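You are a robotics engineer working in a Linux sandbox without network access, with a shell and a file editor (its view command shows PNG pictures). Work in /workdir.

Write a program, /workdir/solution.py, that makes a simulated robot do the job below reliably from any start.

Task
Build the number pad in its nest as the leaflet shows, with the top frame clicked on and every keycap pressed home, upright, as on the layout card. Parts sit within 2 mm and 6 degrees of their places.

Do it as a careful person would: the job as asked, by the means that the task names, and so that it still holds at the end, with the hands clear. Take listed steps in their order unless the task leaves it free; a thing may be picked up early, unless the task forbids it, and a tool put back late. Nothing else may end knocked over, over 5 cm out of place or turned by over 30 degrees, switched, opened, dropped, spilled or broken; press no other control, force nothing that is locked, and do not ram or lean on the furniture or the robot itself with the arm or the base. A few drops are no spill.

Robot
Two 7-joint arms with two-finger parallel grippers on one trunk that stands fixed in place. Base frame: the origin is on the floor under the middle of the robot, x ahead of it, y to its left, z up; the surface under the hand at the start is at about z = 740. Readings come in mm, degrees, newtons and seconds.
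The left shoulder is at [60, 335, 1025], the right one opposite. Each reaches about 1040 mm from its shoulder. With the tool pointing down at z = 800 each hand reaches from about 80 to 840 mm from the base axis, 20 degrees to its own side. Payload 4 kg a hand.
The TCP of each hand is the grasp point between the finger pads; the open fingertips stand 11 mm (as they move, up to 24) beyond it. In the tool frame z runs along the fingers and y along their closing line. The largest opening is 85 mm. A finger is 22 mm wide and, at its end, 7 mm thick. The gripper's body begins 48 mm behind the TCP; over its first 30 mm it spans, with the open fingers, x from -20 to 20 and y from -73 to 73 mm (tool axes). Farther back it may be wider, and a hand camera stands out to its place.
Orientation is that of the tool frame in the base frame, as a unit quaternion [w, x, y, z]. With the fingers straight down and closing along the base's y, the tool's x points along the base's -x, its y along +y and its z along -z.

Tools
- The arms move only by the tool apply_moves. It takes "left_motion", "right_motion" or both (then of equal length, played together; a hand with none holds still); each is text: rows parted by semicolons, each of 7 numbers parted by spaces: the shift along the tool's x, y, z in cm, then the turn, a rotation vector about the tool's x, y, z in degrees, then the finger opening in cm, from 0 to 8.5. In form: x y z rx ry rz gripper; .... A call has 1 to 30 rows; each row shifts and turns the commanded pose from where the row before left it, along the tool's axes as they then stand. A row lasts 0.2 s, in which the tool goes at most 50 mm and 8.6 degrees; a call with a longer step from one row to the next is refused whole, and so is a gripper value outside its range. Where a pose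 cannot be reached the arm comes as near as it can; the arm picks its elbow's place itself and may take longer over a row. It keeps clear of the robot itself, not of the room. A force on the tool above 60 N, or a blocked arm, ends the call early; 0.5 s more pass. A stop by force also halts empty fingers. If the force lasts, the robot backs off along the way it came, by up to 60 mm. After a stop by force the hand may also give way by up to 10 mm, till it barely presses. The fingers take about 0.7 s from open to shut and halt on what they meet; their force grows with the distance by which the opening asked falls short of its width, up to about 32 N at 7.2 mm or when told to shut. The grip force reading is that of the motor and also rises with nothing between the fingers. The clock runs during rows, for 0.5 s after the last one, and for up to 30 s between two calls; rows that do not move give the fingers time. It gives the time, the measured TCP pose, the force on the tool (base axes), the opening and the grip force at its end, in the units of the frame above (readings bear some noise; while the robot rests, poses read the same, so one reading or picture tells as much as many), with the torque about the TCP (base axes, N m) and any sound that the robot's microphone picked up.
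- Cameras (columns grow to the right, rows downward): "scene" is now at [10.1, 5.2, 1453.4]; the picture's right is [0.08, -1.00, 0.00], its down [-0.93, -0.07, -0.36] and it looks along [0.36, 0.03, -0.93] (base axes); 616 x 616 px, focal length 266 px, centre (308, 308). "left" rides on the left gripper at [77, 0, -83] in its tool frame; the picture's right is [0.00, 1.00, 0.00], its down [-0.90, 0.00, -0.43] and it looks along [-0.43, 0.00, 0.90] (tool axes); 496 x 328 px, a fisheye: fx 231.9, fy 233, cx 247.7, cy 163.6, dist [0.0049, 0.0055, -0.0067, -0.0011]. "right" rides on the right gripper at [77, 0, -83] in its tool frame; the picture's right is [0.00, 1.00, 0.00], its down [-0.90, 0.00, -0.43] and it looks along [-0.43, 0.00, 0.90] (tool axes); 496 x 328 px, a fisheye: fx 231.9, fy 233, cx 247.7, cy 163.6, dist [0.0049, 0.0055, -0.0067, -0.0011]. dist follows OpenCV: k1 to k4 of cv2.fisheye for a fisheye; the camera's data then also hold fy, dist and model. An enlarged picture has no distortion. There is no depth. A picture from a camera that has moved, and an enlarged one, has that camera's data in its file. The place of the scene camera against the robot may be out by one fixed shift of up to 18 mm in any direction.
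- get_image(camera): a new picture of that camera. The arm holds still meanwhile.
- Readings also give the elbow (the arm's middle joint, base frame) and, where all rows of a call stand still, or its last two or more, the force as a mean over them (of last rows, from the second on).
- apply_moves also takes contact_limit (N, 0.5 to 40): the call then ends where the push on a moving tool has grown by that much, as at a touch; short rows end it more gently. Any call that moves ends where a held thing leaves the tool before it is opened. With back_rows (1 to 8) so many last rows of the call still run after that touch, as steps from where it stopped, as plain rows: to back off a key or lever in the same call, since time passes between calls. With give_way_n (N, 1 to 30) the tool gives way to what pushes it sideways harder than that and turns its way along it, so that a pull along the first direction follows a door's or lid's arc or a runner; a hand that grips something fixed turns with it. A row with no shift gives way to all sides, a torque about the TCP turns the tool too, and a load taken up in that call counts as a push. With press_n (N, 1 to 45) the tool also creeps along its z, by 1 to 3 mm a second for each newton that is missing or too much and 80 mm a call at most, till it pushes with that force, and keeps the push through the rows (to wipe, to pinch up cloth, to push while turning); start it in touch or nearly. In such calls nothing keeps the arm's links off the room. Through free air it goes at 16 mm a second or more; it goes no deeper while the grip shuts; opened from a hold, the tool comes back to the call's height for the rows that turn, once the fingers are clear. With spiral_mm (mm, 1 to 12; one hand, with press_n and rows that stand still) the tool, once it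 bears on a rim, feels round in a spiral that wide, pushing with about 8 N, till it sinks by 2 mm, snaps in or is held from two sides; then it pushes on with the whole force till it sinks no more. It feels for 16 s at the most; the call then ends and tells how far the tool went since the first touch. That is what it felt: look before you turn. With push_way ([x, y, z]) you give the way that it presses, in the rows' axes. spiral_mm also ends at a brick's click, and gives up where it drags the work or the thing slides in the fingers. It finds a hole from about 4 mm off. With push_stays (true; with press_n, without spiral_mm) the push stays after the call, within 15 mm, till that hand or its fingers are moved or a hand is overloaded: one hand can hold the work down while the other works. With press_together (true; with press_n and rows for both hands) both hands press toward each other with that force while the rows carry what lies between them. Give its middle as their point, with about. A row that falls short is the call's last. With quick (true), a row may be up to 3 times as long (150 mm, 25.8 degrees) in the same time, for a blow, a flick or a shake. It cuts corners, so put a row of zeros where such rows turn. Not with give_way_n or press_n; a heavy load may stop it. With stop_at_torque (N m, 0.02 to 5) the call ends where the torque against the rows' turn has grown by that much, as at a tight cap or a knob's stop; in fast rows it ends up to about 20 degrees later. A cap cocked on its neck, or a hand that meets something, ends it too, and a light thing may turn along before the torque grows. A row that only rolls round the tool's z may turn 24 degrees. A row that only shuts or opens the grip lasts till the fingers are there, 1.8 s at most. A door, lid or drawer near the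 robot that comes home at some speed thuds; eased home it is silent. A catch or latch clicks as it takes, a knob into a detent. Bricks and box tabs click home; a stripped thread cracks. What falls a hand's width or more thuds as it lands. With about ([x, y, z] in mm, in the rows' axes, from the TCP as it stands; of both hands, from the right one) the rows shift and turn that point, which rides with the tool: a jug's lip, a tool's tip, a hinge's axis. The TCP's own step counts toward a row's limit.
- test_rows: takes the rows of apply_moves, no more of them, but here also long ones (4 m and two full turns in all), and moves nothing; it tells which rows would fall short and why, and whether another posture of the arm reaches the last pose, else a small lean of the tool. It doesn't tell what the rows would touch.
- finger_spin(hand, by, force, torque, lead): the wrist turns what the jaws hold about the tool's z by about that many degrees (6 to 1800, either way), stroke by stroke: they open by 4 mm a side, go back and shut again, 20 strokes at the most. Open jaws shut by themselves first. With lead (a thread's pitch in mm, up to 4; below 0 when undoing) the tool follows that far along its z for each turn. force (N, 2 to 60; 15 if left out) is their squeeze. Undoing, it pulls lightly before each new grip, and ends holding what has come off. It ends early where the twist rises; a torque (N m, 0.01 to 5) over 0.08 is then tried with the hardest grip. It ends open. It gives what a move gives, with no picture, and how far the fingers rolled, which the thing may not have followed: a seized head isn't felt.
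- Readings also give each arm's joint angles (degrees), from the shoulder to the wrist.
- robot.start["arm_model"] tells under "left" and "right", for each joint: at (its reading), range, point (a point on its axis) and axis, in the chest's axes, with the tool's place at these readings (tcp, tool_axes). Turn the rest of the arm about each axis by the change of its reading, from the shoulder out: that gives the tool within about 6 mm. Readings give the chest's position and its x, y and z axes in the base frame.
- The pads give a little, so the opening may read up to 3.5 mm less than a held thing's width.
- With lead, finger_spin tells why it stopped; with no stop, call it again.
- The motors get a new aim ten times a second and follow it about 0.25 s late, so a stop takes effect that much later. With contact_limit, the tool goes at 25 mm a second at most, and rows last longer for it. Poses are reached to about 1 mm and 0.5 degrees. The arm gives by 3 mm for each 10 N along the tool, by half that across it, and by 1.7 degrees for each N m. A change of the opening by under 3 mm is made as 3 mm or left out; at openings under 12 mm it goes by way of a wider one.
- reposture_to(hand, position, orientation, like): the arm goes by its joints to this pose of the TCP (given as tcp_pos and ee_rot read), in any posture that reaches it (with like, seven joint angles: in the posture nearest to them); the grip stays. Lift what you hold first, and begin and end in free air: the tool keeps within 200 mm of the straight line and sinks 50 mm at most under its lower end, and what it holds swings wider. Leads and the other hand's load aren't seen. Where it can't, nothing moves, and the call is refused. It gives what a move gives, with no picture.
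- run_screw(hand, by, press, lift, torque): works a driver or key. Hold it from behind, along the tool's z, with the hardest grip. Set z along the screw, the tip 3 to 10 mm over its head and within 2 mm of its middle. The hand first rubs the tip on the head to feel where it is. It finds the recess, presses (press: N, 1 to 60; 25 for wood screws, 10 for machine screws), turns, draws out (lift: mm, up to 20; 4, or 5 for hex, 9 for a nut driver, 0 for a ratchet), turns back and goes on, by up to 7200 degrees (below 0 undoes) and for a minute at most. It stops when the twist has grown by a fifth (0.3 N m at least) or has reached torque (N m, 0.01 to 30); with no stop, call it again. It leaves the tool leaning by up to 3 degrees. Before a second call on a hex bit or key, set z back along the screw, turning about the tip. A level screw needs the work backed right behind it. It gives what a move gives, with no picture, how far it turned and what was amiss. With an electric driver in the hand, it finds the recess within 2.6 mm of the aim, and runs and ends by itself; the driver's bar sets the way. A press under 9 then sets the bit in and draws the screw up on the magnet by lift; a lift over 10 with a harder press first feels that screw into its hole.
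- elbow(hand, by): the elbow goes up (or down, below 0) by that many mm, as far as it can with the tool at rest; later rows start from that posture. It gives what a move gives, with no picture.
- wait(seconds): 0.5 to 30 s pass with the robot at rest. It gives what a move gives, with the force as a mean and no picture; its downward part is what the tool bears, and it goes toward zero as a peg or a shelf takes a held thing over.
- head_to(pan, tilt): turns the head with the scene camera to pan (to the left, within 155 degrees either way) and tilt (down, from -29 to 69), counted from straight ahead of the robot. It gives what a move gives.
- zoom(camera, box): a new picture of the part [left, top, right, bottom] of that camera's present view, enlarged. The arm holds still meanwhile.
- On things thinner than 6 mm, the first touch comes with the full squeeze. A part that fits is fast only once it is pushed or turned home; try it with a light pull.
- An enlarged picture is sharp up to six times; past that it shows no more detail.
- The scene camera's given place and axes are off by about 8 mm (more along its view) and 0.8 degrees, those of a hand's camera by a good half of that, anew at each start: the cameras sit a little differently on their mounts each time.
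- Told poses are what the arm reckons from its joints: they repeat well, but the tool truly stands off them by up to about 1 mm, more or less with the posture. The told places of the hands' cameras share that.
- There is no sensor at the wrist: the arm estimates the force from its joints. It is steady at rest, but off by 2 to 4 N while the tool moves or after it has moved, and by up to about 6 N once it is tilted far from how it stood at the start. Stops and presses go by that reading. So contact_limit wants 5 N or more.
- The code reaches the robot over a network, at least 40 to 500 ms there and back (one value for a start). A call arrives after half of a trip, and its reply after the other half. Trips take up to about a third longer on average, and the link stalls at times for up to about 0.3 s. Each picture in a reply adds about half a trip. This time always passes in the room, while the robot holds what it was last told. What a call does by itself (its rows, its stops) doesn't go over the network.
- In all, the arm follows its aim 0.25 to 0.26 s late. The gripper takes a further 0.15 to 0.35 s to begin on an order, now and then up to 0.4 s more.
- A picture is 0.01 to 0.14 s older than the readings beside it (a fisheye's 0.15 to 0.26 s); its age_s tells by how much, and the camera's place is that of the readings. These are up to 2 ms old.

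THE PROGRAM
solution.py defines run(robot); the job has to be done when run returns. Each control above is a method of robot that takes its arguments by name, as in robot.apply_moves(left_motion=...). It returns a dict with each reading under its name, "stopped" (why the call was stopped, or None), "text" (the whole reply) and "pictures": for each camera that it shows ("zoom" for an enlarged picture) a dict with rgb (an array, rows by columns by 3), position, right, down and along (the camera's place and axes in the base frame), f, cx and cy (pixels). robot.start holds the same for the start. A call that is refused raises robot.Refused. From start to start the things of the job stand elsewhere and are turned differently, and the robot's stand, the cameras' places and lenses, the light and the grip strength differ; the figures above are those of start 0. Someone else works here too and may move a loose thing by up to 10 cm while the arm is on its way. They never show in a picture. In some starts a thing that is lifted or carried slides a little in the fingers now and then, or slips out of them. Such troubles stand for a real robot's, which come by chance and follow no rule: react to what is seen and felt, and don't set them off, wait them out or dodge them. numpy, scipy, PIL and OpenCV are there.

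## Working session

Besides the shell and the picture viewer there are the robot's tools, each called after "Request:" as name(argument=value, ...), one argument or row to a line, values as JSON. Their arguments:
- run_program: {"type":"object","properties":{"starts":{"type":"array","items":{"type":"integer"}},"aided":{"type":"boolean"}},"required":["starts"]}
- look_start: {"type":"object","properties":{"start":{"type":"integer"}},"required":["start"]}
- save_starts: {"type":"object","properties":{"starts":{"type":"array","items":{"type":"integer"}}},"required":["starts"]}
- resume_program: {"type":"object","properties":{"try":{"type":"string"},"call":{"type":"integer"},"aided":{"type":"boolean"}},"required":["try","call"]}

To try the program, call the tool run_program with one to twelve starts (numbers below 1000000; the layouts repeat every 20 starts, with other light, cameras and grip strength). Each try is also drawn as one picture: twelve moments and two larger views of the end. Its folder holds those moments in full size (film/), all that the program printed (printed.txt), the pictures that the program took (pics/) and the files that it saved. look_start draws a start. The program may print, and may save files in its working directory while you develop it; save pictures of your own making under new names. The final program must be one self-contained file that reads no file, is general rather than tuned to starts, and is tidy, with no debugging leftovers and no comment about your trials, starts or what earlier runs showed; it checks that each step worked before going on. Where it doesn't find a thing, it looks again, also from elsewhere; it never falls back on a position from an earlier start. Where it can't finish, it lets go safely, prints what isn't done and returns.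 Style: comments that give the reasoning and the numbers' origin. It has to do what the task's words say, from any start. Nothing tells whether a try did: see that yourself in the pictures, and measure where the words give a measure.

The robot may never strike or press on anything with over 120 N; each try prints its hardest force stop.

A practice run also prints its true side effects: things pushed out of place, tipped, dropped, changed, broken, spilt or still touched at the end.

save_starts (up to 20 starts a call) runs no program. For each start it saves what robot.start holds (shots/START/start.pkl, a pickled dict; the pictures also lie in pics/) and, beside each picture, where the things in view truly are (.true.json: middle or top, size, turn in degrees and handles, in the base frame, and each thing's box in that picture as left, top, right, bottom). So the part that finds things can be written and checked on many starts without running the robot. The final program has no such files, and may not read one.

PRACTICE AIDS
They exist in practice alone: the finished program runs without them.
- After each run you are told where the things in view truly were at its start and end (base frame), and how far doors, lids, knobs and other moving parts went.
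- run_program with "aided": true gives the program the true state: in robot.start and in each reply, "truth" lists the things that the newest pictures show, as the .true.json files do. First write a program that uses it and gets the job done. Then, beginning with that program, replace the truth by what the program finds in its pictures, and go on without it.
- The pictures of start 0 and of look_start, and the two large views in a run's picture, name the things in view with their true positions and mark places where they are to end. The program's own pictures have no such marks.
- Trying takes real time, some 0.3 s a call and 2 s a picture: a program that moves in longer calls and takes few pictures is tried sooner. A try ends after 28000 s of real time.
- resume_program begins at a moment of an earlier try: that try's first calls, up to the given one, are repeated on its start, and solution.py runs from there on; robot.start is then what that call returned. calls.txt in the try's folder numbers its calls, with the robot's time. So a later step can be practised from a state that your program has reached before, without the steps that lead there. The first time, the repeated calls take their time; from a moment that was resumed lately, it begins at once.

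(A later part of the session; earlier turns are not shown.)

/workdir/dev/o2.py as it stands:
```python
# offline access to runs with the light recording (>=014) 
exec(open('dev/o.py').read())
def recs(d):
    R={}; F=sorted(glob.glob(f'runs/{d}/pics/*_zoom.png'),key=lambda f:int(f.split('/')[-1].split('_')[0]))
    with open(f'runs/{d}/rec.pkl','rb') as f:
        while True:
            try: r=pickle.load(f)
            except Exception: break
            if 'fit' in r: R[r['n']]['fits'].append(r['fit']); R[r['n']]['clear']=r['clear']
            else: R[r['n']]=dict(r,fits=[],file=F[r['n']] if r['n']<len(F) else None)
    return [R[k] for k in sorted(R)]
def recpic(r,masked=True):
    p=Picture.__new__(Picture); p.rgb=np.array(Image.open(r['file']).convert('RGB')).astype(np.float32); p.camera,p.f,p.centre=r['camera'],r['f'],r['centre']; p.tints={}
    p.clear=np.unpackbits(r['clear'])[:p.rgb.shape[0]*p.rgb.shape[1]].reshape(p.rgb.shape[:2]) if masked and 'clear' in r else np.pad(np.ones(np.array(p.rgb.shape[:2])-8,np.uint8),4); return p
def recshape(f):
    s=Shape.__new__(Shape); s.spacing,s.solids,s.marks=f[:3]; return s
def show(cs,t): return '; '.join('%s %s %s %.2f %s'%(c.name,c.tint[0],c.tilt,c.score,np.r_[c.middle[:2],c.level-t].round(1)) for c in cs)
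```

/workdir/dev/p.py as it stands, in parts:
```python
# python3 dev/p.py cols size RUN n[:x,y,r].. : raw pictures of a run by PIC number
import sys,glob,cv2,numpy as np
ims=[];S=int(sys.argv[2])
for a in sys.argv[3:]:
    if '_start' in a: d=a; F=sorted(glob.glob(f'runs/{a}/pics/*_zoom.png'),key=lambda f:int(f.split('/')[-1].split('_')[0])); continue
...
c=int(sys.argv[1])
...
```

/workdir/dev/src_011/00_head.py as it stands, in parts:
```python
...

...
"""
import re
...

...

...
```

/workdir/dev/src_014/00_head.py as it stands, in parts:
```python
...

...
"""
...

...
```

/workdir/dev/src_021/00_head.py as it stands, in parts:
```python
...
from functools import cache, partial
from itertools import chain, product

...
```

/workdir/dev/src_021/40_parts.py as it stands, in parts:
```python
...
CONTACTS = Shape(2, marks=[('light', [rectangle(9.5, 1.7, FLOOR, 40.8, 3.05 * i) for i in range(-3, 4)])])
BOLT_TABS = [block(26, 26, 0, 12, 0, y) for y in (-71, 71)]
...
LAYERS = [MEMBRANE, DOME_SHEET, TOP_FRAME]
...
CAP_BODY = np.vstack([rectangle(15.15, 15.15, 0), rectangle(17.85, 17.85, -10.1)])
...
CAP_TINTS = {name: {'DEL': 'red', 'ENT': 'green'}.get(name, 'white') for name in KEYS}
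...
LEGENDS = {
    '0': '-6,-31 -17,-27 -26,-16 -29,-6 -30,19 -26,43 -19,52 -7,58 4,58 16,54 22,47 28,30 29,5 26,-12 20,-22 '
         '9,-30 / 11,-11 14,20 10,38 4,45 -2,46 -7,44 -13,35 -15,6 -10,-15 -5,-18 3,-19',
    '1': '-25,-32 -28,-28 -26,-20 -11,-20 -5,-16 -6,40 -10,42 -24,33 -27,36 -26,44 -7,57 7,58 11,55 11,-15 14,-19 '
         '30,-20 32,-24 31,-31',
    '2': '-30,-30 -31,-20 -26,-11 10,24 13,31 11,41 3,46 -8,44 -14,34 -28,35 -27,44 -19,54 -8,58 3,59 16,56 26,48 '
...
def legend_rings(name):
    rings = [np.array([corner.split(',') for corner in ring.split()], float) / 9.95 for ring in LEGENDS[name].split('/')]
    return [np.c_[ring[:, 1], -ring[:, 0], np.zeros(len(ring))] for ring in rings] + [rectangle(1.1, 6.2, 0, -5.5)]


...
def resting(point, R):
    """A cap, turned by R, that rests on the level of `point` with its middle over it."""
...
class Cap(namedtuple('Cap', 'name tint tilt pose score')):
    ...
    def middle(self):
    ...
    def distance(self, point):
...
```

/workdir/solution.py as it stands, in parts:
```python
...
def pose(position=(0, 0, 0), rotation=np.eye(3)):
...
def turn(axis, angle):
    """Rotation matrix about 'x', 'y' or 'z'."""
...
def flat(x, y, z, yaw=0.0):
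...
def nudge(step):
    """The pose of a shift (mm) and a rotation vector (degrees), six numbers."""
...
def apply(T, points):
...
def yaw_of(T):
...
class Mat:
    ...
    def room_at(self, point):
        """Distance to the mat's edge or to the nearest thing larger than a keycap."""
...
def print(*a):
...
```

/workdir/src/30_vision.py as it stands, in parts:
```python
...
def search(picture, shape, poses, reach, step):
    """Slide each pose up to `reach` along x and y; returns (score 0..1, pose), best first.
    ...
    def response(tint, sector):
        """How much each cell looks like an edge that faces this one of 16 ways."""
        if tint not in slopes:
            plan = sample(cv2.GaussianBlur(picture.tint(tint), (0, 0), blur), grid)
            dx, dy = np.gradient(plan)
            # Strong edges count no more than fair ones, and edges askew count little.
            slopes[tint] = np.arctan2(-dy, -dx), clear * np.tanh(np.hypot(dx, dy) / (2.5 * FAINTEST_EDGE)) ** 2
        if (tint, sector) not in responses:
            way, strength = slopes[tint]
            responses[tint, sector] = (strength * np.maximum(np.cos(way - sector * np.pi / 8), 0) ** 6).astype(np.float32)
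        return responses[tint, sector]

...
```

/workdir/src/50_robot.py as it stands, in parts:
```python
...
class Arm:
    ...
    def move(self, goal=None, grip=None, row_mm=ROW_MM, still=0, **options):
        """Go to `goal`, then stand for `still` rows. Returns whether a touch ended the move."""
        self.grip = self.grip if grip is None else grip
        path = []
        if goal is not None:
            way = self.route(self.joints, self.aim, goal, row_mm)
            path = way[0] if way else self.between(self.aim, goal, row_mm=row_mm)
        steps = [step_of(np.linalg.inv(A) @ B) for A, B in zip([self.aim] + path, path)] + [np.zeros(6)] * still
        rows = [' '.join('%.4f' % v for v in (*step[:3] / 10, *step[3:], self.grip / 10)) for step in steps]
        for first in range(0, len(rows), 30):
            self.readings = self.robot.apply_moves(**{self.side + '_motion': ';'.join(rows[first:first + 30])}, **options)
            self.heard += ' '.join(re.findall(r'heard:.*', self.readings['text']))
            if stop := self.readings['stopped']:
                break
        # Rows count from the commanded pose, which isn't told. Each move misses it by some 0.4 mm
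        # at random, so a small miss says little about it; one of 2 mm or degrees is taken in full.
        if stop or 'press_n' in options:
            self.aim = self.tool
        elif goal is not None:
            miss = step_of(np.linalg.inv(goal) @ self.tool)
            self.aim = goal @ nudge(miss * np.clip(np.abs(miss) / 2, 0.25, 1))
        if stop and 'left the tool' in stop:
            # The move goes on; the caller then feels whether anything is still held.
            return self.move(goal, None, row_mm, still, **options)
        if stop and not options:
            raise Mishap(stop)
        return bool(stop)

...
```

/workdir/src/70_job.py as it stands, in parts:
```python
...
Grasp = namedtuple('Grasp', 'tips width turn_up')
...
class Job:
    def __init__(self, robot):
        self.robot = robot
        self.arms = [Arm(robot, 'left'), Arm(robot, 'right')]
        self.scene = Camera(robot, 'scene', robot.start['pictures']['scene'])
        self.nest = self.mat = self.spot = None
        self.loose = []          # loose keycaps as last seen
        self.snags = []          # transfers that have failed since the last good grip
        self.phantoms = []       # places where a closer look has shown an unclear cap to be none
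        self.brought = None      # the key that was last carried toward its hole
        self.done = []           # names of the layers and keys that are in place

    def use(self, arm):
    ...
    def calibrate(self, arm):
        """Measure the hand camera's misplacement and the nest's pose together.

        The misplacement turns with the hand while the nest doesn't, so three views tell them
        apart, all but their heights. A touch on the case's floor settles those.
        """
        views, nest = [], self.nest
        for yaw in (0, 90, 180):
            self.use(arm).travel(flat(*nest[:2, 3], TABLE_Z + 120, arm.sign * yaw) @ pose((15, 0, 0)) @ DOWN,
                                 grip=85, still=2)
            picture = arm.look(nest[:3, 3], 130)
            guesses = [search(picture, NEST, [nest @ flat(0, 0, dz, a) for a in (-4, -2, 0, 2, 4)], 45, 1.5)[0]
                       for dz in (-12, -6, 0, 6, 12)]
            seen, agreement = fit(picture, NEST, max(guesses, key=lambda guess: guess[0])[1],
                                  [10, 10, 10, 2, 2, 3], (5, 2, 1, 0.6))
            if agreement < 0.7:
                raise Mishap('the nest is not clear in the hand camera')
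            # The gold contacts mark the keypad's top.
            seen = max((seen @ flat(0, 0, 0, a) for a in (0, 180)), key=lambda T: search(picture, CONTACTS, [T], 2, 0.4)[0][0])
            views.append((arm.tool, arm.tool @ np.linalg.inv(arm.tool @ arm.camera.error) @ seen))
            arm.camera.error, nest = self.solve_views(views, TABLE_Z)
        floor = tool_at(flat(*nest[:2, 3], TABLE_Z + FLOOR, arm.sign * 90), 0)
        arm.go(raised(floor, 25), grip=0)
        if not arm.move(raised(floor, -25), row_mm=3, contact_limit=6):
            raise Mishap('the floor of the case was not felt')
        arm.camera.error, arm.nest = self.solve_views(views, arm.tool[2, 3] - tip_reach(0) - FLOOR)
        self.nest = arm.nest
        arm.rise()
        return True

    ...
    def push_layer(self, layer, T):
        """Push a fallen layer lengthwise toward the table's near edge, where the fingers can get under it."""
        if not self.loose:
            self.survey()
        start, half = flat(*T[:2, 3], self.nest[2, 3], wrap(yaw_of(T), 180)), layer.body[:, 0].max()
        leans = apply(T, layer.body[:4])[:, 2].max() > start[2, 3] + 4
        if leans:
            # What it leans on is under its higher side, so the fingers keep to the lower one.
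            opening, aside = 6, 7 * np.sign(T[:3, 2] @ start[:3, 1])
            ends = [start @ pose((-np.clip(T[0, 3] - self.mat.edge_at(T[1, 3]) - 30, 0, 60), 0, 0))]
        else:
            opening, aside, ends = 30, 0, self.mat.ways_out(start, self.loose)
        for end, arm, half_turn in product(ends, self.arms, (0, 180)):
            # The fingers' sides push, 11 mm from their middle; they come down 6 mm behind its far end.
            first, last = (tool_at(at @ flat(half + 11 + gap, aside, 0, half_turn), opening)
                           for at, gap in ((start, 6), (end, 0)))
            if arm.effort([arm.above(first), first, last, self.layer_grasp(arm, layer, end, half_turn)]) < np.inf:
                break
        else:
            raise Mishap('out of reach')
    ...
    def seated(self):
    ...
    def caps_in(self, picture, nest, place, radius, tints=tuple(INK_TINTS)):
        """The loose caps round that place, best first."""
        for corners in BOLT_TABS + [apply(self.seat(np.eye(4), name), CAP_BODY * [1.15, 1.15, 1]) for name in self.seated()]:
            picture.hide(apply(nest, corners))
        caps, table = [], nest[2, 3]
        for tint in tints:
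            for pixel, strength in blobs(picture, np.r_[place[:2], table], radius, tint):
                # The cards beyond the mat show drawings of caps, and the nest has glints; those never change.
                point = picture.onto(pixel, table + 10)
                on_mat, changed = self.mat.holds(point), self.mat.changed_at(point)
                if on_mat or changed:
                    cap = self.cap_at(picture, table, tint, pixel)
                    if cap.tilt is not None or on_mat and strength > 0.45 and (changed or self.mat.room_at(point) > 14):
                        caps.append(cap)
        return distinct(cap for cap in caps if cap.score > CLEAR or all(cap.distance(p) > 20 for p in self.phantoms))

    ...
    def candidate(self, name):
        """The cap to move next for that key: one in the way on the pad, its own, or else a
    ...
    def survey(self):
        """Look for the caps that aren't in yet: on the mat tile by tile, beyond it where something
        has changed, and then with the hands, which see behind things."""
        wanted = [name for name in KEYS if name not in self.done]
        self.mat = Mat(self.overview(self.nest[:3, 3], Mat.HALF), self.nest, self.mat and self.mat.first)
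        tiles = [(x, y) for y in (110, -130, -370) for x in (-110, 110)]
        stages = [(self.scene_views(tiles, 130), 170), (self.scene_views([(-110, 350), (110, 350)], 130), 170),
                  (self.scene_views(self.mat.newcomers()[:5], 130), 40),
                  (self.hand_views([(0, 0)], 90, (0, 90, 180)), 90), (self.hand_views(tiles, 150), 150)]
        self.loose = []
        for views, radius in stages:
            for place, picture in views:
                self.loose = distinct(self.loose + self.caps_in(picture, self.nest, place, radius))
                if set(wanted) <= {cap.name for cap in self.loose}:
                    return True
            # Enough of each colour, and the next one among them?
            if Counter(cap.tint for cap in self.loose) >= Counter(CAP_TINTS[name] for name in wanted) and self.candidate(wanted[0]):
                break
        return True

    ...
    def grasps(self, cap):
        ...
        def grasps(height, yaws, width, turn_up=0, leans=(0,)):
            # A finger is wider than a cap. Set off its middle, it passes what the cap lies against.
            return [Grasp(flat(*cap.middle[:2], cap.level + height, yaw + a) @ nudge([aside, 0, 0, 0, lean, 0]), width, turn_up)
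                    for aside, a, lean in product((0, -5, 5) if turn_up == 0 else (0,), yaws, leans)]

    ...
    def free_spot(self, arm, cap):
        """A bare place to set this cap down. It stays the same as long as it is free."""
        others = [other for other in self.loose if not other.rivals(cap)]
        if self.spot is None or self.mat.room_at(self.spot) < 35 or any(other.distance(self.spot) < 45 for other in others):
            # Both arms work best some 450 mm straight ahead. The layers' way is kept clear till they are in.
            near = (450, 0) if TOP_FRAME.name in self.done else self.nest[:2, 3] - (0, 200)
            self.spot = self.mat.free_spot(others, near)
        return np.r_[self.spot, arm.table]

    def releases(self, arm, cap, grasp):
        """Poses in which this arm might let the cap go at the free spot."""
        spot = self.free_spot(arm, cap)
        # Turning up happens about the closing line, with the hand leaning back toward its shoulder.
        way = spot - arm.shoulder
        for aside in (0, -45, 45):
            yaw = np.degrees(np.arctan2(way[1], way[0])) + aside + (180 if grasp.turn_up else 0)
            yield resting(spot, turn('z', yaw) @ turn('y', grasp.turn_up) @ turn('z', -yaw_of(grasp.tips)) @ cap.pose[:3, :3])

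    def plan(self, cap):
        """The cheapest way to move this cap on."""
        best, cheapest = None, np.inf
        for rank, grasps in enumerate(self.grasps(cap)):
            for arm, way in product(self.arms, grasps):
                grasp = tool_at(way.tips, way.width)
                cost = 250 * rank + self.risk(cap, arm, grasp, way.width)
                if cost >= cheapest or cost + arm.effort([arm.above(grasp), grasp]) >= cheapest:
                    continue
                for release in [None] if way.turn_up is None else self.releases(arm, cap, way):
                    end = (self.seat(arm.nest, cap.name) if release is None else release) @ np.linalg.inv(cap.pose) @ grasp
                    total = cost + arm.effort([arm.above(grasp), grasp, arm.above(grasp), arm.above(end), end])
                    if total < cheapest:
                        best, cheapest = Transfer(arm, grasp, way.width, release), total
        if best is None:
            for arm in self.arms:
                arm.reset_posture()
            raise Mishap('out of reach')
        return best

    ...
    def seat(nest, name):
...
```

```bash
cd /workdir && cat dev/lay.sh; dev/lay.sh 027_start57 | tail -70; cat dev/hooks.py; cat dev/a16.py
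```

```text
#!/bin/bash
# compact view of the layer stage: only the best fit of each picture
python3 - "$@" <<'P'
import re,sys
t0,t1=(float(sys.argv[2]),float(sys.argv[3])) if len(sys.argv)>2 else (0,1e9)
best=None; pic=None; started=False
def flush():
    global best
    if best: print('   #%s %s'%(pic,best[1])); best=None
for l in open('runs/%s/log.txt'%sys.argv[1]):
    l=re.sub(r'\[ +','[',re.sub(r' +',' ',l.strip())); t=float(l.split()[0]) if l[0].isdigit() else 0
    started|='== lay' in l
    if not started or not t0<=t<=t1: continue
    if 'FIT fit_layer' in l:
        a=float(l.split()[3]); v=[round(float(x)) for x in l.split('[')[1].split(']')[0].split()]
        if not best or a>best[0]: best=(a,'%.2f %s'%(a,v))
        continue
    if 'FIT' in l or 'CAPS' in l: continue
    flush()
    if ' PIC ' in l: pic=l.split()[2]+l.split()[3][0]; continue
    m=re.match(r'(\S+) ([lr]) (\S+) \[([^]]*)\] yaw (\S+).*open (\S+) F \[([^]]*)\].*\] ?(.*)',l)
    if m:
        if re.match('lower|push_layer|set_grip<pick_l|press',m[3]): print(m[1],m[2],m[3][:16],[round(float(x),1) for x in m[4].split()],m[5],m[6],'F',m[7].replace('.',''),'TOUCH' if 'TOUCH' in m[8] else m[8][:40])
    elif 'RET' not in l and '==' not in l: print(l[:100])
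P
   #50l 1.00 [476, 145, 747, -12, -2, 1]
240.2 l lower<pick_layer [475.9, 149.7, 764.2] 1 69.7/1N F 0 2 3 
242.0 l set_grip<pick_la [476.2, 151.4, 766.0] 1 55.8/2N F -1 4 9 
243.7 l set_grip<pick_la [476.1, 151.1, 766.0] 1 69.4/0N F -0 -2 -1 
250.3 l lower<push_layer [540.0, 152.8, 767.8] 1 6.5/0N F 0 -0 -1 
252.0 l push_layer<lay<w [532.7, 152.9, 768.1] 1 6.5/0N F 1 -2 -1 TOUCH
252.9 l push_layer<lay<w [536.0, 152.4, 772.1] 1 6.5/0N F -1 -1 -1 
   #51s 0.59 [457, 231, 757, -1, -1, -8]
   #52s 0.87 [514, 75, 751, 0, 2, 1]
   #53s 0.59 [457, 231, 757, -1, -2, -9]
   #54s 0.99 [472, 145, 749, -13, -2, 1]
   #55l 1.00 [476, 145, 746, -12, -2, 1]
264.9 l lower<pick_layer [474.9, 150.1, 764.0] 2 69.7/0N F -0 -0 -0 TOUCH
265.7 l set_grip<pick_la [475.1, 149.6, 764.1] 2 69.7/0N F -0 1 -1 
272.9 l lower<push_layer [539.7, 154.1, 767.7] 1 7.1/0N F 1 -1 -2 
274.6 l push_layer<lay<w [532.6, 153.9, 767.7] 2 7.1/0N F 0 1 -2 TOUCH
275.5 l push_layer<lay<w [535.8, 153.6, 771.9] 1 7.1/0N F -0 1 -1 
   #56s 0.59 [457, 231, 757, -1, -2, -9]
   #57s 0.90 [514, 75, 751, 0, 2, 1]
   #58s 0.60 [457, 231, 758, -1, -2, -9]
   #59s 0.99 [472, 145, 749, -13, -2, 1]
   #60l 1.00 [476, 145, 746, -12, -2, 1]
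287.4 l lower<pick_layer [475.0, 150.3, 764.1] 2 69.7/0N F -1 -0 -1 TOUCH
288.3 l set_grip<pick_la [475.0, 150.4, 764.1] 2 69.7/0N F -1 -0 -1 
295.4 l lower<push_layer [539.3, 154.2, 766.5] 2 5.1/0N F 0 -0 -0 
297.1 l push_layer<lay<w [532.6, 154.2, 767.2] 2 5.1/0N F 0 -2 -1 TOUCH
297.9 l push_layer<lay<w [536.5, 153.8, 771.8] 2 5.1/0N F -1 -1 -1 
   #61s 0.59 [457, 231, 757, -1, -1, -8]
   #62s 0.90 [514, 75, 751, 0, 2, 1]
   #63s 0.60 [457, 231, 757, -1, -2, -9]
   #64s 0.99 [473, 145, 749, -13, -2, 1]
   #65l 1.00 [476, 146, 746, -12, -2, 1]
310.6 l lower<pick_layer [475.1, 150.1, 764.1] 2 69.4/0N F -0 -1 1 TOUCH
311.5 l set_grip<pick_la [475.1, 150.2, 764.1] 2 69.4/0N F -0 -1 0 
318.5 l lower<push_layer [540.0, 154.1, 767.7] 2 6.5/0N F -0 -1 -2 
320.2 l push_layer<lay<w [532.4, 154.4, 768.0] 2 6.5/0N F -1 -2 -0 TOUCH
321.1 l push_layer<lay<w [535.8, 153.6, 771.9] 2 6.5/0N F -1 -0 -2 
   #66s 0.60 [457, 231, 757, -1, -1, -8]
   #67s 0.90 [514, 75, 751, 0, 2, 1]
   #68s 0.59 [457, 231, 757, -1, -2, -9]
   #69s 0.99 [472, 144, 749, -13, -2, 1]
   #70l 1.00 [476, 145, 746, -12, -2, 1]
333.5 l lower<pick_layer [475.2, 150.1, 764.3] 2 68.7/0N F -1 -1 -0 TOUCH
334.4 l set_grip<pick_la [475.2, 150.1, 764.4] 2 68.7/0N F -1 -1 -0 
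341.3 l lower<push_layer [539.7, 154.1, 767.2] 2 6.1/0N F -0 -0 -1 
343.0 l push_layer<lay<w [532.4, 154.6, 767.6] 1 6.1/0N F -0 -1 -1 TOUCH
343.8 l push_layer<lay<w [535.7, 153.5, 771.3] 1 6.1/0N F -1 -2 -2 
   #71s 0.59 [457, 231, 757, -1, -2, -9]
   #72s 0.89 [514, 75, 751, 0, 2, 1]
   #73s 0.60 [457, 231, 757, -1, -2, -9]
   #74s 0.99 [472, 144, 749, -13, -2, 1]
   #75l 1.00 [476, 146, 746, -12, -2, 2]
356.5 l lower<pick_layer [475.7, 150.1, 764.4] 2 69.4/1N F -1 0 -0 TOUCH
357.4 l set_grip<pick_la [475.7, 150.1, 764.4] 2 69.4/0N F -1 0 -0 
364.5 l lower<push_layer [539.5, 154.6, 767.2] 2 6.8/0N F -1 -0 -1 
366.1 l push_layer<lay<w [532.4, 154.7, 767.3] 2 6.8/0N F -0 0 -2 TOUCH
367.1 l push_layer<lay<w [536.2, 154.1, 771.6] 1 6.8/0N F -1 -1 -2 
   #76s 0.58 [457, 231, 756, -1, 0, 172]
   #77s 0.91 [514, 75, 752, 0, 2, 1]
   #78s 0.59 [457, 231, 756, -1, -1, -9]
   #79s 0.99 [472, 144, 749, -13, -2, 1]
   #80l 1.00 [476, 145, 746, -12, -2, 2]
379.4 l lower<pick_layer [475.2, 149.7, 764.2] 1 68.7/0N F -0 -1 -0 TOUCH
380.3 l set_grip<pick_la [475.2, 149.8, 764.2] 1 68.7/0N F -0 -1 -1 
387.4 l lower<push_layer [539.5, 155.0, 766.9] 2 6.8/0N F 0 -0 -0 
389.0 l push_layer<lay<w [532.7, 155.3, 767.3] 2 6.8/1N F 0 -0 -2 TOUCH
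389.9 l push_layer<lay<w [536.6, 154.5, 770.9] 2 6.8/0N F -0 0 -1 
391.0 PRINT Stopped: gave up on the blue dome sheet
393.6 PRINT Not done: blue dome sheet, top frame, 7, 8, 9, 4, 5, 6, 1, 2, 3, 0, DEL, ENT
393.6 cpu 27.003311043


# ---- development only
import pickle, traceback, sys, time as _time
_log=open('log.txt','w'); _recf=open('rec.pkl','wb'); _state={'t':0,'n':0,'limit':1500}
def L(*a): _log.write('%6.1f '%_state['t']+' '.join(str(x) for x in a)+'\n'); _log.flush()
def REC(**k): pickle.dump(k,_recf); _recf.flush()
np.set_printoptions(precision=2,suppress=True,linewidth=200)
def _who(n=2):
    f=sys._getframe(n); names=[]
    while f and len(names)<3:
        if f.f_code.co_name not in('w','look','<listcomp>','<genexpr>','attempt','build','run','<module>'): names.append(f.f_code.co_name)
        f=f.f_back
    return '<'.join(names)
_print=print
def print(*a):
    L('PRINT',*a); _state['p']=_state.get('p',0)+1
    if _state['p']<9 or str(a[0])[:3] in('Not','The','Sto','Tra'): _print(re.sub(r'; the comm.*|stopped in row \d+ ','',' '.join(map(str,a))))
def _hook():
    global fit
    mv=Arm.move
    def w(self,goal=None,grip=None,*a,**k):
        who=_who(); h=len(self.heard)
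        if _state['t']>_state['limit']: raise RuntimeError('dev time limit')
        try: return mv(self,goal,grip,*a,**k)
        finally:
            _state['t']=self.readings['t']; T=self.tool
            L(' ',self.side[0],who,T[:3,3],'yaw %.0f'%yaw_of(T@DOWN),'' if goal is None else 'err %s'%(T-goal)[:3,3],'open %.1f/%.0fN'%(self.opening,self.readings[self.side+'_finger_force']),'F',np.array(self.readings[self.side+'_contact_force']).round(),'q',self.joints.round().astype(int),(self.readings['stopped'] or '').replace('the force on the tool changed by as much as was asked','TOUCH'),self.heard[h:])
    Arm.move=w
    lk=Camera.look
    def w(self,point,radius,carrier=np.eye(4)):
        p=lk(self,point,radius,carrier); p.n=_state['n']; _state['n']+=1; j=_state['job']
        REC(n=p.n,who=_who(),cam=self.name,camera=p.camera,f=p.f,centre=p.centre,tool=carrier,point=point,t=_state['t'],done=list(j.done),nest=[a.nest for a in j.arms],opening=[a.opening for a in j.arms]); L('PIC',p.n,self.name,_who()); return p
    Camera.look=w
    ft=fit
    def w(picture,shape,T,doubt,reaches=(2.0,1.0,.6),prior=None,axes=np.eye(3)):
        R,a=ft(picture,shape,T,doubt,reaches,prior,axes); who=_who()
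        if not who.startswith('identify'):
            P=T if prior is None else prior
            L('FIT',who.split('<')[0],'%.2f'%a,step_of(R),'d',np.r_[(R-P)[:3,3]@axes,rotvec(R[:3,:3]@P[:3,:3].T)@axes]); REC(n=picture.n,fit=(shape.spacing,shape.solids,shape.marks,R,P,a),clear=np.packbits(picture.clear))
        return R,a
    fit=w
    ci=Job.caps_in
    def w(self,picture,nest,*a,**k):
        t=_time.process_time(); r=ci(self,picture,nest,*a,**k); L('CAPS %.1fs'%(_time.process_time()-t),'; '.join('%s %s %s %.2f %s'%(c.name,c.tint[0],c.tilt,c.score,np.r_[c.middle[:2],c.level-nest[2,3]].round(1)) for c in r))
        for c in r: s=cap_shape(c.tint,c.name); REC(n=picture.n,fit=(s.spacing,s.solids,s.marks,c.pose,c.pose,c.score),clear=np.packbits(picture.clear))
        return r
    Job.caps_in=w
    for nm in('lay','fit_key','in_holes','press','insert','calibrate'):
        def mk(f,nm):
            def w(self,*a,**k):
                if nm in('lay','fit_key'): L('==',nm,getattr(a[0],'name',a[0]))
                r=f(self,*a,**k); L('RET',nm,r,step_of(a[0].camera.error) if nm=='calibrate' else ''); return r
            return w
        setattr(Job,nm,mk(getattr(Job,nm),nm))
    ini=Job.__init__
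    def w(self,robot): ini(self,robot); _state['job']=self
    Job.__init__=w
_hook(); _run=run
def run(robot):
    t0=_time.process_time()
    try: _run(robot)
    except Exception: print(traceback.format_exc()[-700:])
    finally: L('cpu',_time.process_time()-t0)
# offline planning check for all layouts
exec(open('dev/o2.py').read())
class R: pass
def job(s):
    r=R(); r.start=pickle.load(open(f'shots/{s}/start.pkl','rb')); j=Job(r)
    T=json.load(open(f'shots/{s}/pics/000_scene.true.json'))['things']; D={t['name']:t for t in T}
    p=Picture(r.start['pictures']['scene'])
    for cam in('left','right'):
        for t in json.load(open(f'shots/{s}/pics/000_{cam}.true.json'))['things']: D.setdefault(t['name'],t)
    if 'keycap carrier' in D: c=np.array(D['keycap carrier']['centre'])+[0,215,0]
    else: c=search(p,NEST,[flat(480,0,740)],300,3)[0][1][:3,3]
    j.nest=flat(c[0],c[1],740)
    seen=search(p,NEST,[j.nest],45,3)[0][1]; p.camera=pose(j.nest[:3,3]-seen[:3,3])@p.camera
    j.mat=Mat(p,j.nest)
    for a in j.arms:
        a.nest=j.nest; q=a.route(a.joints,a.tool,a.parking)[1]; x,y,z,w=Rotation.from_matrix(a.parking[:3,:3]).as_quat()
        a.readings=dict(a.readings); a.readings[a.side+'_joint angles']=q; a.readings[a.side+'_tcp_pos']=a.parking[:3,3]; a.readings[a.side+'_ee_rot']=[w,x,y,z]; a.reset_posture=lambda:None
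    return j,D
NAMES=dict(zip('seven eight nine four five six one two three zero delete enter'.split(),KEYS))
def kind(t,cap):
    if t.release is None: return t.arm.side[0]
    return t.arm.side[0]+'(%d>%d,lean%d,w%d)'%(cap.tilt,tilt_of(t.release),tilt_of(t.grasp@DOWN),t.width)
if sys.argv[0].endswith('a16.py'):
  for s in range(20):
    j,D=job(s); caps=[]; t0=time.time()
    for n,k in NAMES.items():
        t=D.get(n+' keycap')
        if not t: print('unseen',n); continue
        tilt=min((0,48,97,180),key=lambda a:abs(a-t['tilt']))
        caps.append(Cap(k if tilt==0 else None,CAP_TINTS[k],tilt,resting(np.r_[t['centre'][:2],t['foot_top_z'][0]],turn('z',t['yaw']+90)@turn('y',tilt)),1.1))
    j.loose=caps; out=[]
    for c in caps:
        try: out.append(kind(j.plan(c),c))
        except Mishap: out.append('NONE%s'%c.middle.round())
    print(s,j.nest[:2,3],' '.join(out),'spot',None if j.spot is None else j.spot[:2],'%.0fs'%(time.time()-t0), j.arms[0].joints.round() if s==0 else '')
```

```bash
cd /workdir && python3 dev/p.py 2 500 027_start57 55 54 && ls runs/027_start57
```

```text
calls.txt
film
film.png
log.txt
pics
printed.txt
rec.pkl
solution.py
```

View /workdir/pics/a.png

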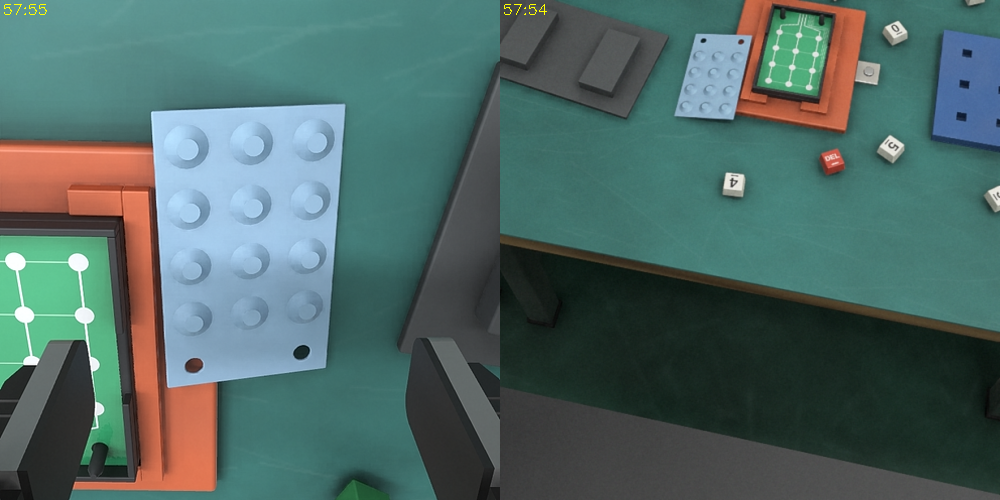

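```bash
cd /workdir && python3 - <<'P'
import re
p='src/70_job.py'; s=open(p).read()
s=s.replace("""            # What it leans on is under its higher side, so the fingers keep to the lower one.
            opening, aside = 6, 7 * np.sign(T[:3, 2] @ start[:3, 1])
""","""            # What it leans on is under its higher side, so the fingers keep to the lower one.
            # Every other time they take its very edge, in case something stands in their way.
            self.pushes += 1
            opening, aside = 6, (7 if self.pushes % 2 else 22) * np.sign(T[:3, 2] @ start[:3, 1])
""")
s=s.replace("""        self.brought = None      # the key that was last carried toward its hole
""","""        self.brought = None      # the key that was last carried toward its hole
        self.pushes = 0          # how often a leaning layer has been pushed
""")
open(p,'w').write(s)
p='dev/a16.py'; s=open(p).read()
s=s.replace("j.loose=caps; out=[]","j.loose=caps; j.done=[l.name for l in LAYERS]; out=[]")
open(p,'w').write(s)
P
./build.sh; cat dev/o2.py | head -20; timeout 550 python3 dev/a16.py; awk 'length>120{print FILENAME": "FNR": "length}' src/*.py
```

```text
1637 solution.py
# offline access to runs with the light recording (>=014) 
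exec(open('dev/o.py').read())
def recs(d):
    R={}; F=sorted(glob.glob(f'runs/{d}/pics/*_zoom.png'),key=lambda f:int(f.split('/')[-1].split('_')[0]))
    with open(f'runs/{d}/rec.pkl','rb') as f:
        while True:
            try: r=pickle.load(f)
            except Exception: break
            if 'fit' in r: R[r['n']]['fits'].append(r['fit']); R[r['n']]['clear']=r['clear']
            else: R[r['n']]=dict(r,fits=[],file=F[r['n']] if r['n']<len(F) else None)
    return [R[k] for k in sorted(R)]
def recpic(r,masked=True):
    p=Picture.__new__(Picture); p.rgb=np.array(Image.open(r['file']).convert('RGB')).astype(np.float32); p.camera,p.f,p.centre=r['camera'],r['f'],r['centre']; p.tints={}
    p.clear=np.unpackbits(r['clear'])[:p.rgb.shape[0]*p.rgb.shape[1]].reshape(p.rgb.shape[:2]) if masked and 'clear' in r else np.pad(np.ones(np.array(p.rgb.shape[:2])-8,np.uint8),4); return p
def recshape(f):
    s=Shape.__new__(Shape); s.spacing,s.solids,s.marks=f[:3]; return s
def show(cs,t): return '; '.join('%s %s %s %.2f %s'%(c.name,c.tint[0],c.tilt,c.score,np.r_[c.middle[:2],c.level-t].round(1)) for c in cs)
0 [410.  25.] r r l l l r r r r l r r(0>0,lean12,w16) spot [538.   1.] 5s [-24.  10.  -5. 104.   1.  66. 154.]
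1 [393.  78.] l r l r r l r l r r r r spot None 4s 
2 [450. -93.] r r r l l r r r r r r r spot None 4s 
3 [510. -25.] r r l r r l r l r r r r spot None 4s 
4 [405.  72.] l r r r l l r r r r r r(0>0,lean12,w16) spot [309. -36.] 5s 
5 [560.  25.] l l r l l(0>0,lean12,w16) l r r r r r r spot [432. -35.] 7s 
6 [460. -75.] r r r l r l r r(0>0,lean12,w16) l l r r spot [388.  45.] 6s 
7 [510. -15.] l r r r r r r l r r r l spot None 5s 
8 [483. -36.] r(0>0,lean0,w16) r l r r r r r r r r r spot [363.  36.] 5s 
9 [460. -75.] r r l l r(0>0,lean12,w16) r r r r r r r spot [488.  97.] 6s 
10 [460.  25.] r r(180>179,lean0,w7) r r r r r r r l l r spot [328.  29.] 5s 
11 [510.  75.] l l r r r r r r l r r r spot None 4s 
12 [510.  75.] r l l r r r l r r r r r spot None 5s 
13 [510. -25.] r r r r r r r l r r l r spot None 4s 
14 [438. -27.] r r l l r r r l r r r r spot None 5s 
15 [417. -27.] r r(0>0,lean12,w16) r l(48>0,lean0,w17) r(0>0,lean12,w16) l l r l r r r spot [529.  97.] 7s 
16 [411. -84.] l r(0>0,lean11,w16) l r(0>0,lean12,w16) r r r(97>48,lean0,w17) r r r r r spot [351.  92.] 6s 
17 [510.  75.] r r l l r l r r l l l l spot None 5s 
18 [ 460. -125.] r r r r r(97>48,lean0,w17) r r r r r r r(48>0,lean0,w17) spot [536.  -5.] 4s 
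19 [432.  30.] r r l r r l r r r(97>47,lean0,w17) r r r(48>0,lean0,w17) spot [564.  -2.] 4s 
src/30_vision.py: 166: 122
src/40_parts.py: 82: 121
src/50_robot.py: 174: 122
src/70_job.py: 119: 127
src/70_job.py: 394: 125
src/70_job.py: 442: 132
src/70_job.py: 467: 128
src/70_job.py: 519: 124
src/70_job.py: 532: 126
src/70_job.py: 544: 123
```

```bash
cd /workdir && python3 - <<'P'
def rep(p,a,b):
    s=open(p).read(); assert s.count(a)==1,(p,a); open(p,'w').write(s.replace(a,b))
rep('src/30_vision.py',"""            responses[tint, sector] = (strength * np.maximum(np.cos(way - sector * np.pi / 8), 0) ** 6).astype(np.float32)
""","""            facing = np.maximum(np.cos(way - sector * np.pi / 8), 0) ** 6
            responses[tint, sector] = (strength * facing).astype(np.float32)
""")
rep('src/40_parts.py',"""    rings = [np.array([corner.split(',') for corner in ring.split()], float) / 9.95 for ring in LEGENDS[name].split('/')]
""","""    rings = [np.array([corner.split(',') for corner in ring.split()], float) / 9.95
             for ring in LEGENDS[name].split('/')]
""")
rep('src/50_robot.py',"""            self.readings = self.robot.apply_moves(**{self.side + '_motion': ';'.join(rows[first:first + 30])}, **options)
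""","""            motion = {self.side + '_motion': ';'.join(rows[first:first + 30])}
            self.readings = self.robot.apply_moves(**motion, **options)
""")
J='src/70_job.py'
rep(J,"""            seen = max((seen @ flat(0, 0, 0, a) for a in (0, 180)), key=lambda T: search(picture, CONTACTS, [T], 2, 0.4)[0][0])
""","""            seen = max((seen @ flat(0, 0, 0, a) for a in (0, 180)),
                       key=lambda T: search(picture, CONTACTS, [T], 2, 0.4)[0][0])
""")
rep(J,"""        for corners in BOLT_TABS + [apply(self.seat(np.eye(4), name), CAP_BODY * [1.15, 1.15, 1]) for name in self.seated()]:
""","""        keys = [apply(self.seat(np.eye(4), name), CAP_BODY * [1.15, 1.15, 1]) for name in self.seated()]
        for corners in BOLT_TABS + keys:
""")
rep(J,"""            if Counter(cap.tint for cap in self.loose) >= Counter(CAP_TINTS[name] for name in wanted) and self.candidate(wanted[0]):
""","""            enough = Counter(cap.tint for cap in self.loose) >= Counter(CAP_TINTS[name] for name in wanted)
            if enough and self.candidate(wanted[0]):
""")
rep(J,"""            return [Grasp(flat(*cap.middle[:2], cap.level + height, yaw + a) @ nudge([aside, 0, 0, 0, lean, 0]), width, turn_up)
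""","""            middle = (*cap.middle[:2], cap.level + height)
            return [Grasp(flat(*middle, yaw + a) @ nudge([aside, 0, 0, 0, lean, 0]), width, turn_up)
""")
rep(J,"""        if self.spot is None or self.mat.room_at(self.spot) < 35 or any(other.distance(self.spot) < 45 for other in others):
""","""        if (self.spot is None or self.mat.room_at(self.spot) < 35
                or any(other.distance(self.spot) < 45 for other in others)):
""")
rep(J,"""            yield resting(spot, turn('z', yaw) @ turn('y', grasp.turn_up) @ turn('z', -yaw_of(grasp.tips)) @ cap.pose[:3, :3])
""","""            change = turn('z', yaw) @ turn('y', grasp.turn_up) @ turn('z', -yaw_of(grasp.tips))
            yield resting(spot, change @ cap.pose[:3, :3])
""")
rep(J,"""                    end = (self.seat(arm.nest, cap.name) if release is None else release) @ np.linalg.inv(cap.pose) @ grasp
""","""                    goal = self.seat(arm.nest, cap.name) if release is None else release
                    end = goal @ np.linalg.inv(cap.pose) @ grasp
""")
P
./build.sh; awk 'length>120{print FILENAME": "FNR": "length}' src/*.py; python3 -m pyflakes solution.py 2>&1 | head; python3 - <<'P'
import re,ast
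s=open('/workdir/solution.py').read()
t=ast.parse(s)
names=set()
for n in ast.walk(t):
    if isinstance(n,(ast.FunctionDef,ast.ClassDef)): names.add(n.name)
    if isinstance(n,ast.Name) and isinstance(n.ctx,ast.Store): names.add(n.id)
    if isinstance(n,ast.Attribute) and isinstance(n.ctx,ast.Store): names.add(n.attr)
    if isinstance(n,ast.alias): names.add(n.asname or n.name)
    if isinstance(n,ast.arg): names.add(n.arg)
print([n for n in names if len(re.findall(r'\b%s\b'%re.escape(n),s))<2])
P
./build.sh dev; cp -r src dev/src_028
```

```text
1647 solution.py
python3.13: No module named pyflakes
['run', 'chain']
1711 solution.py
```

```bash
cd /workdir && sed -i 's/from itertools import chain, product/from itertools import product/' src/00_head.py && ./build.sh dev && cp src/* dev/src_028/
```

```text
1711 solution.py
```

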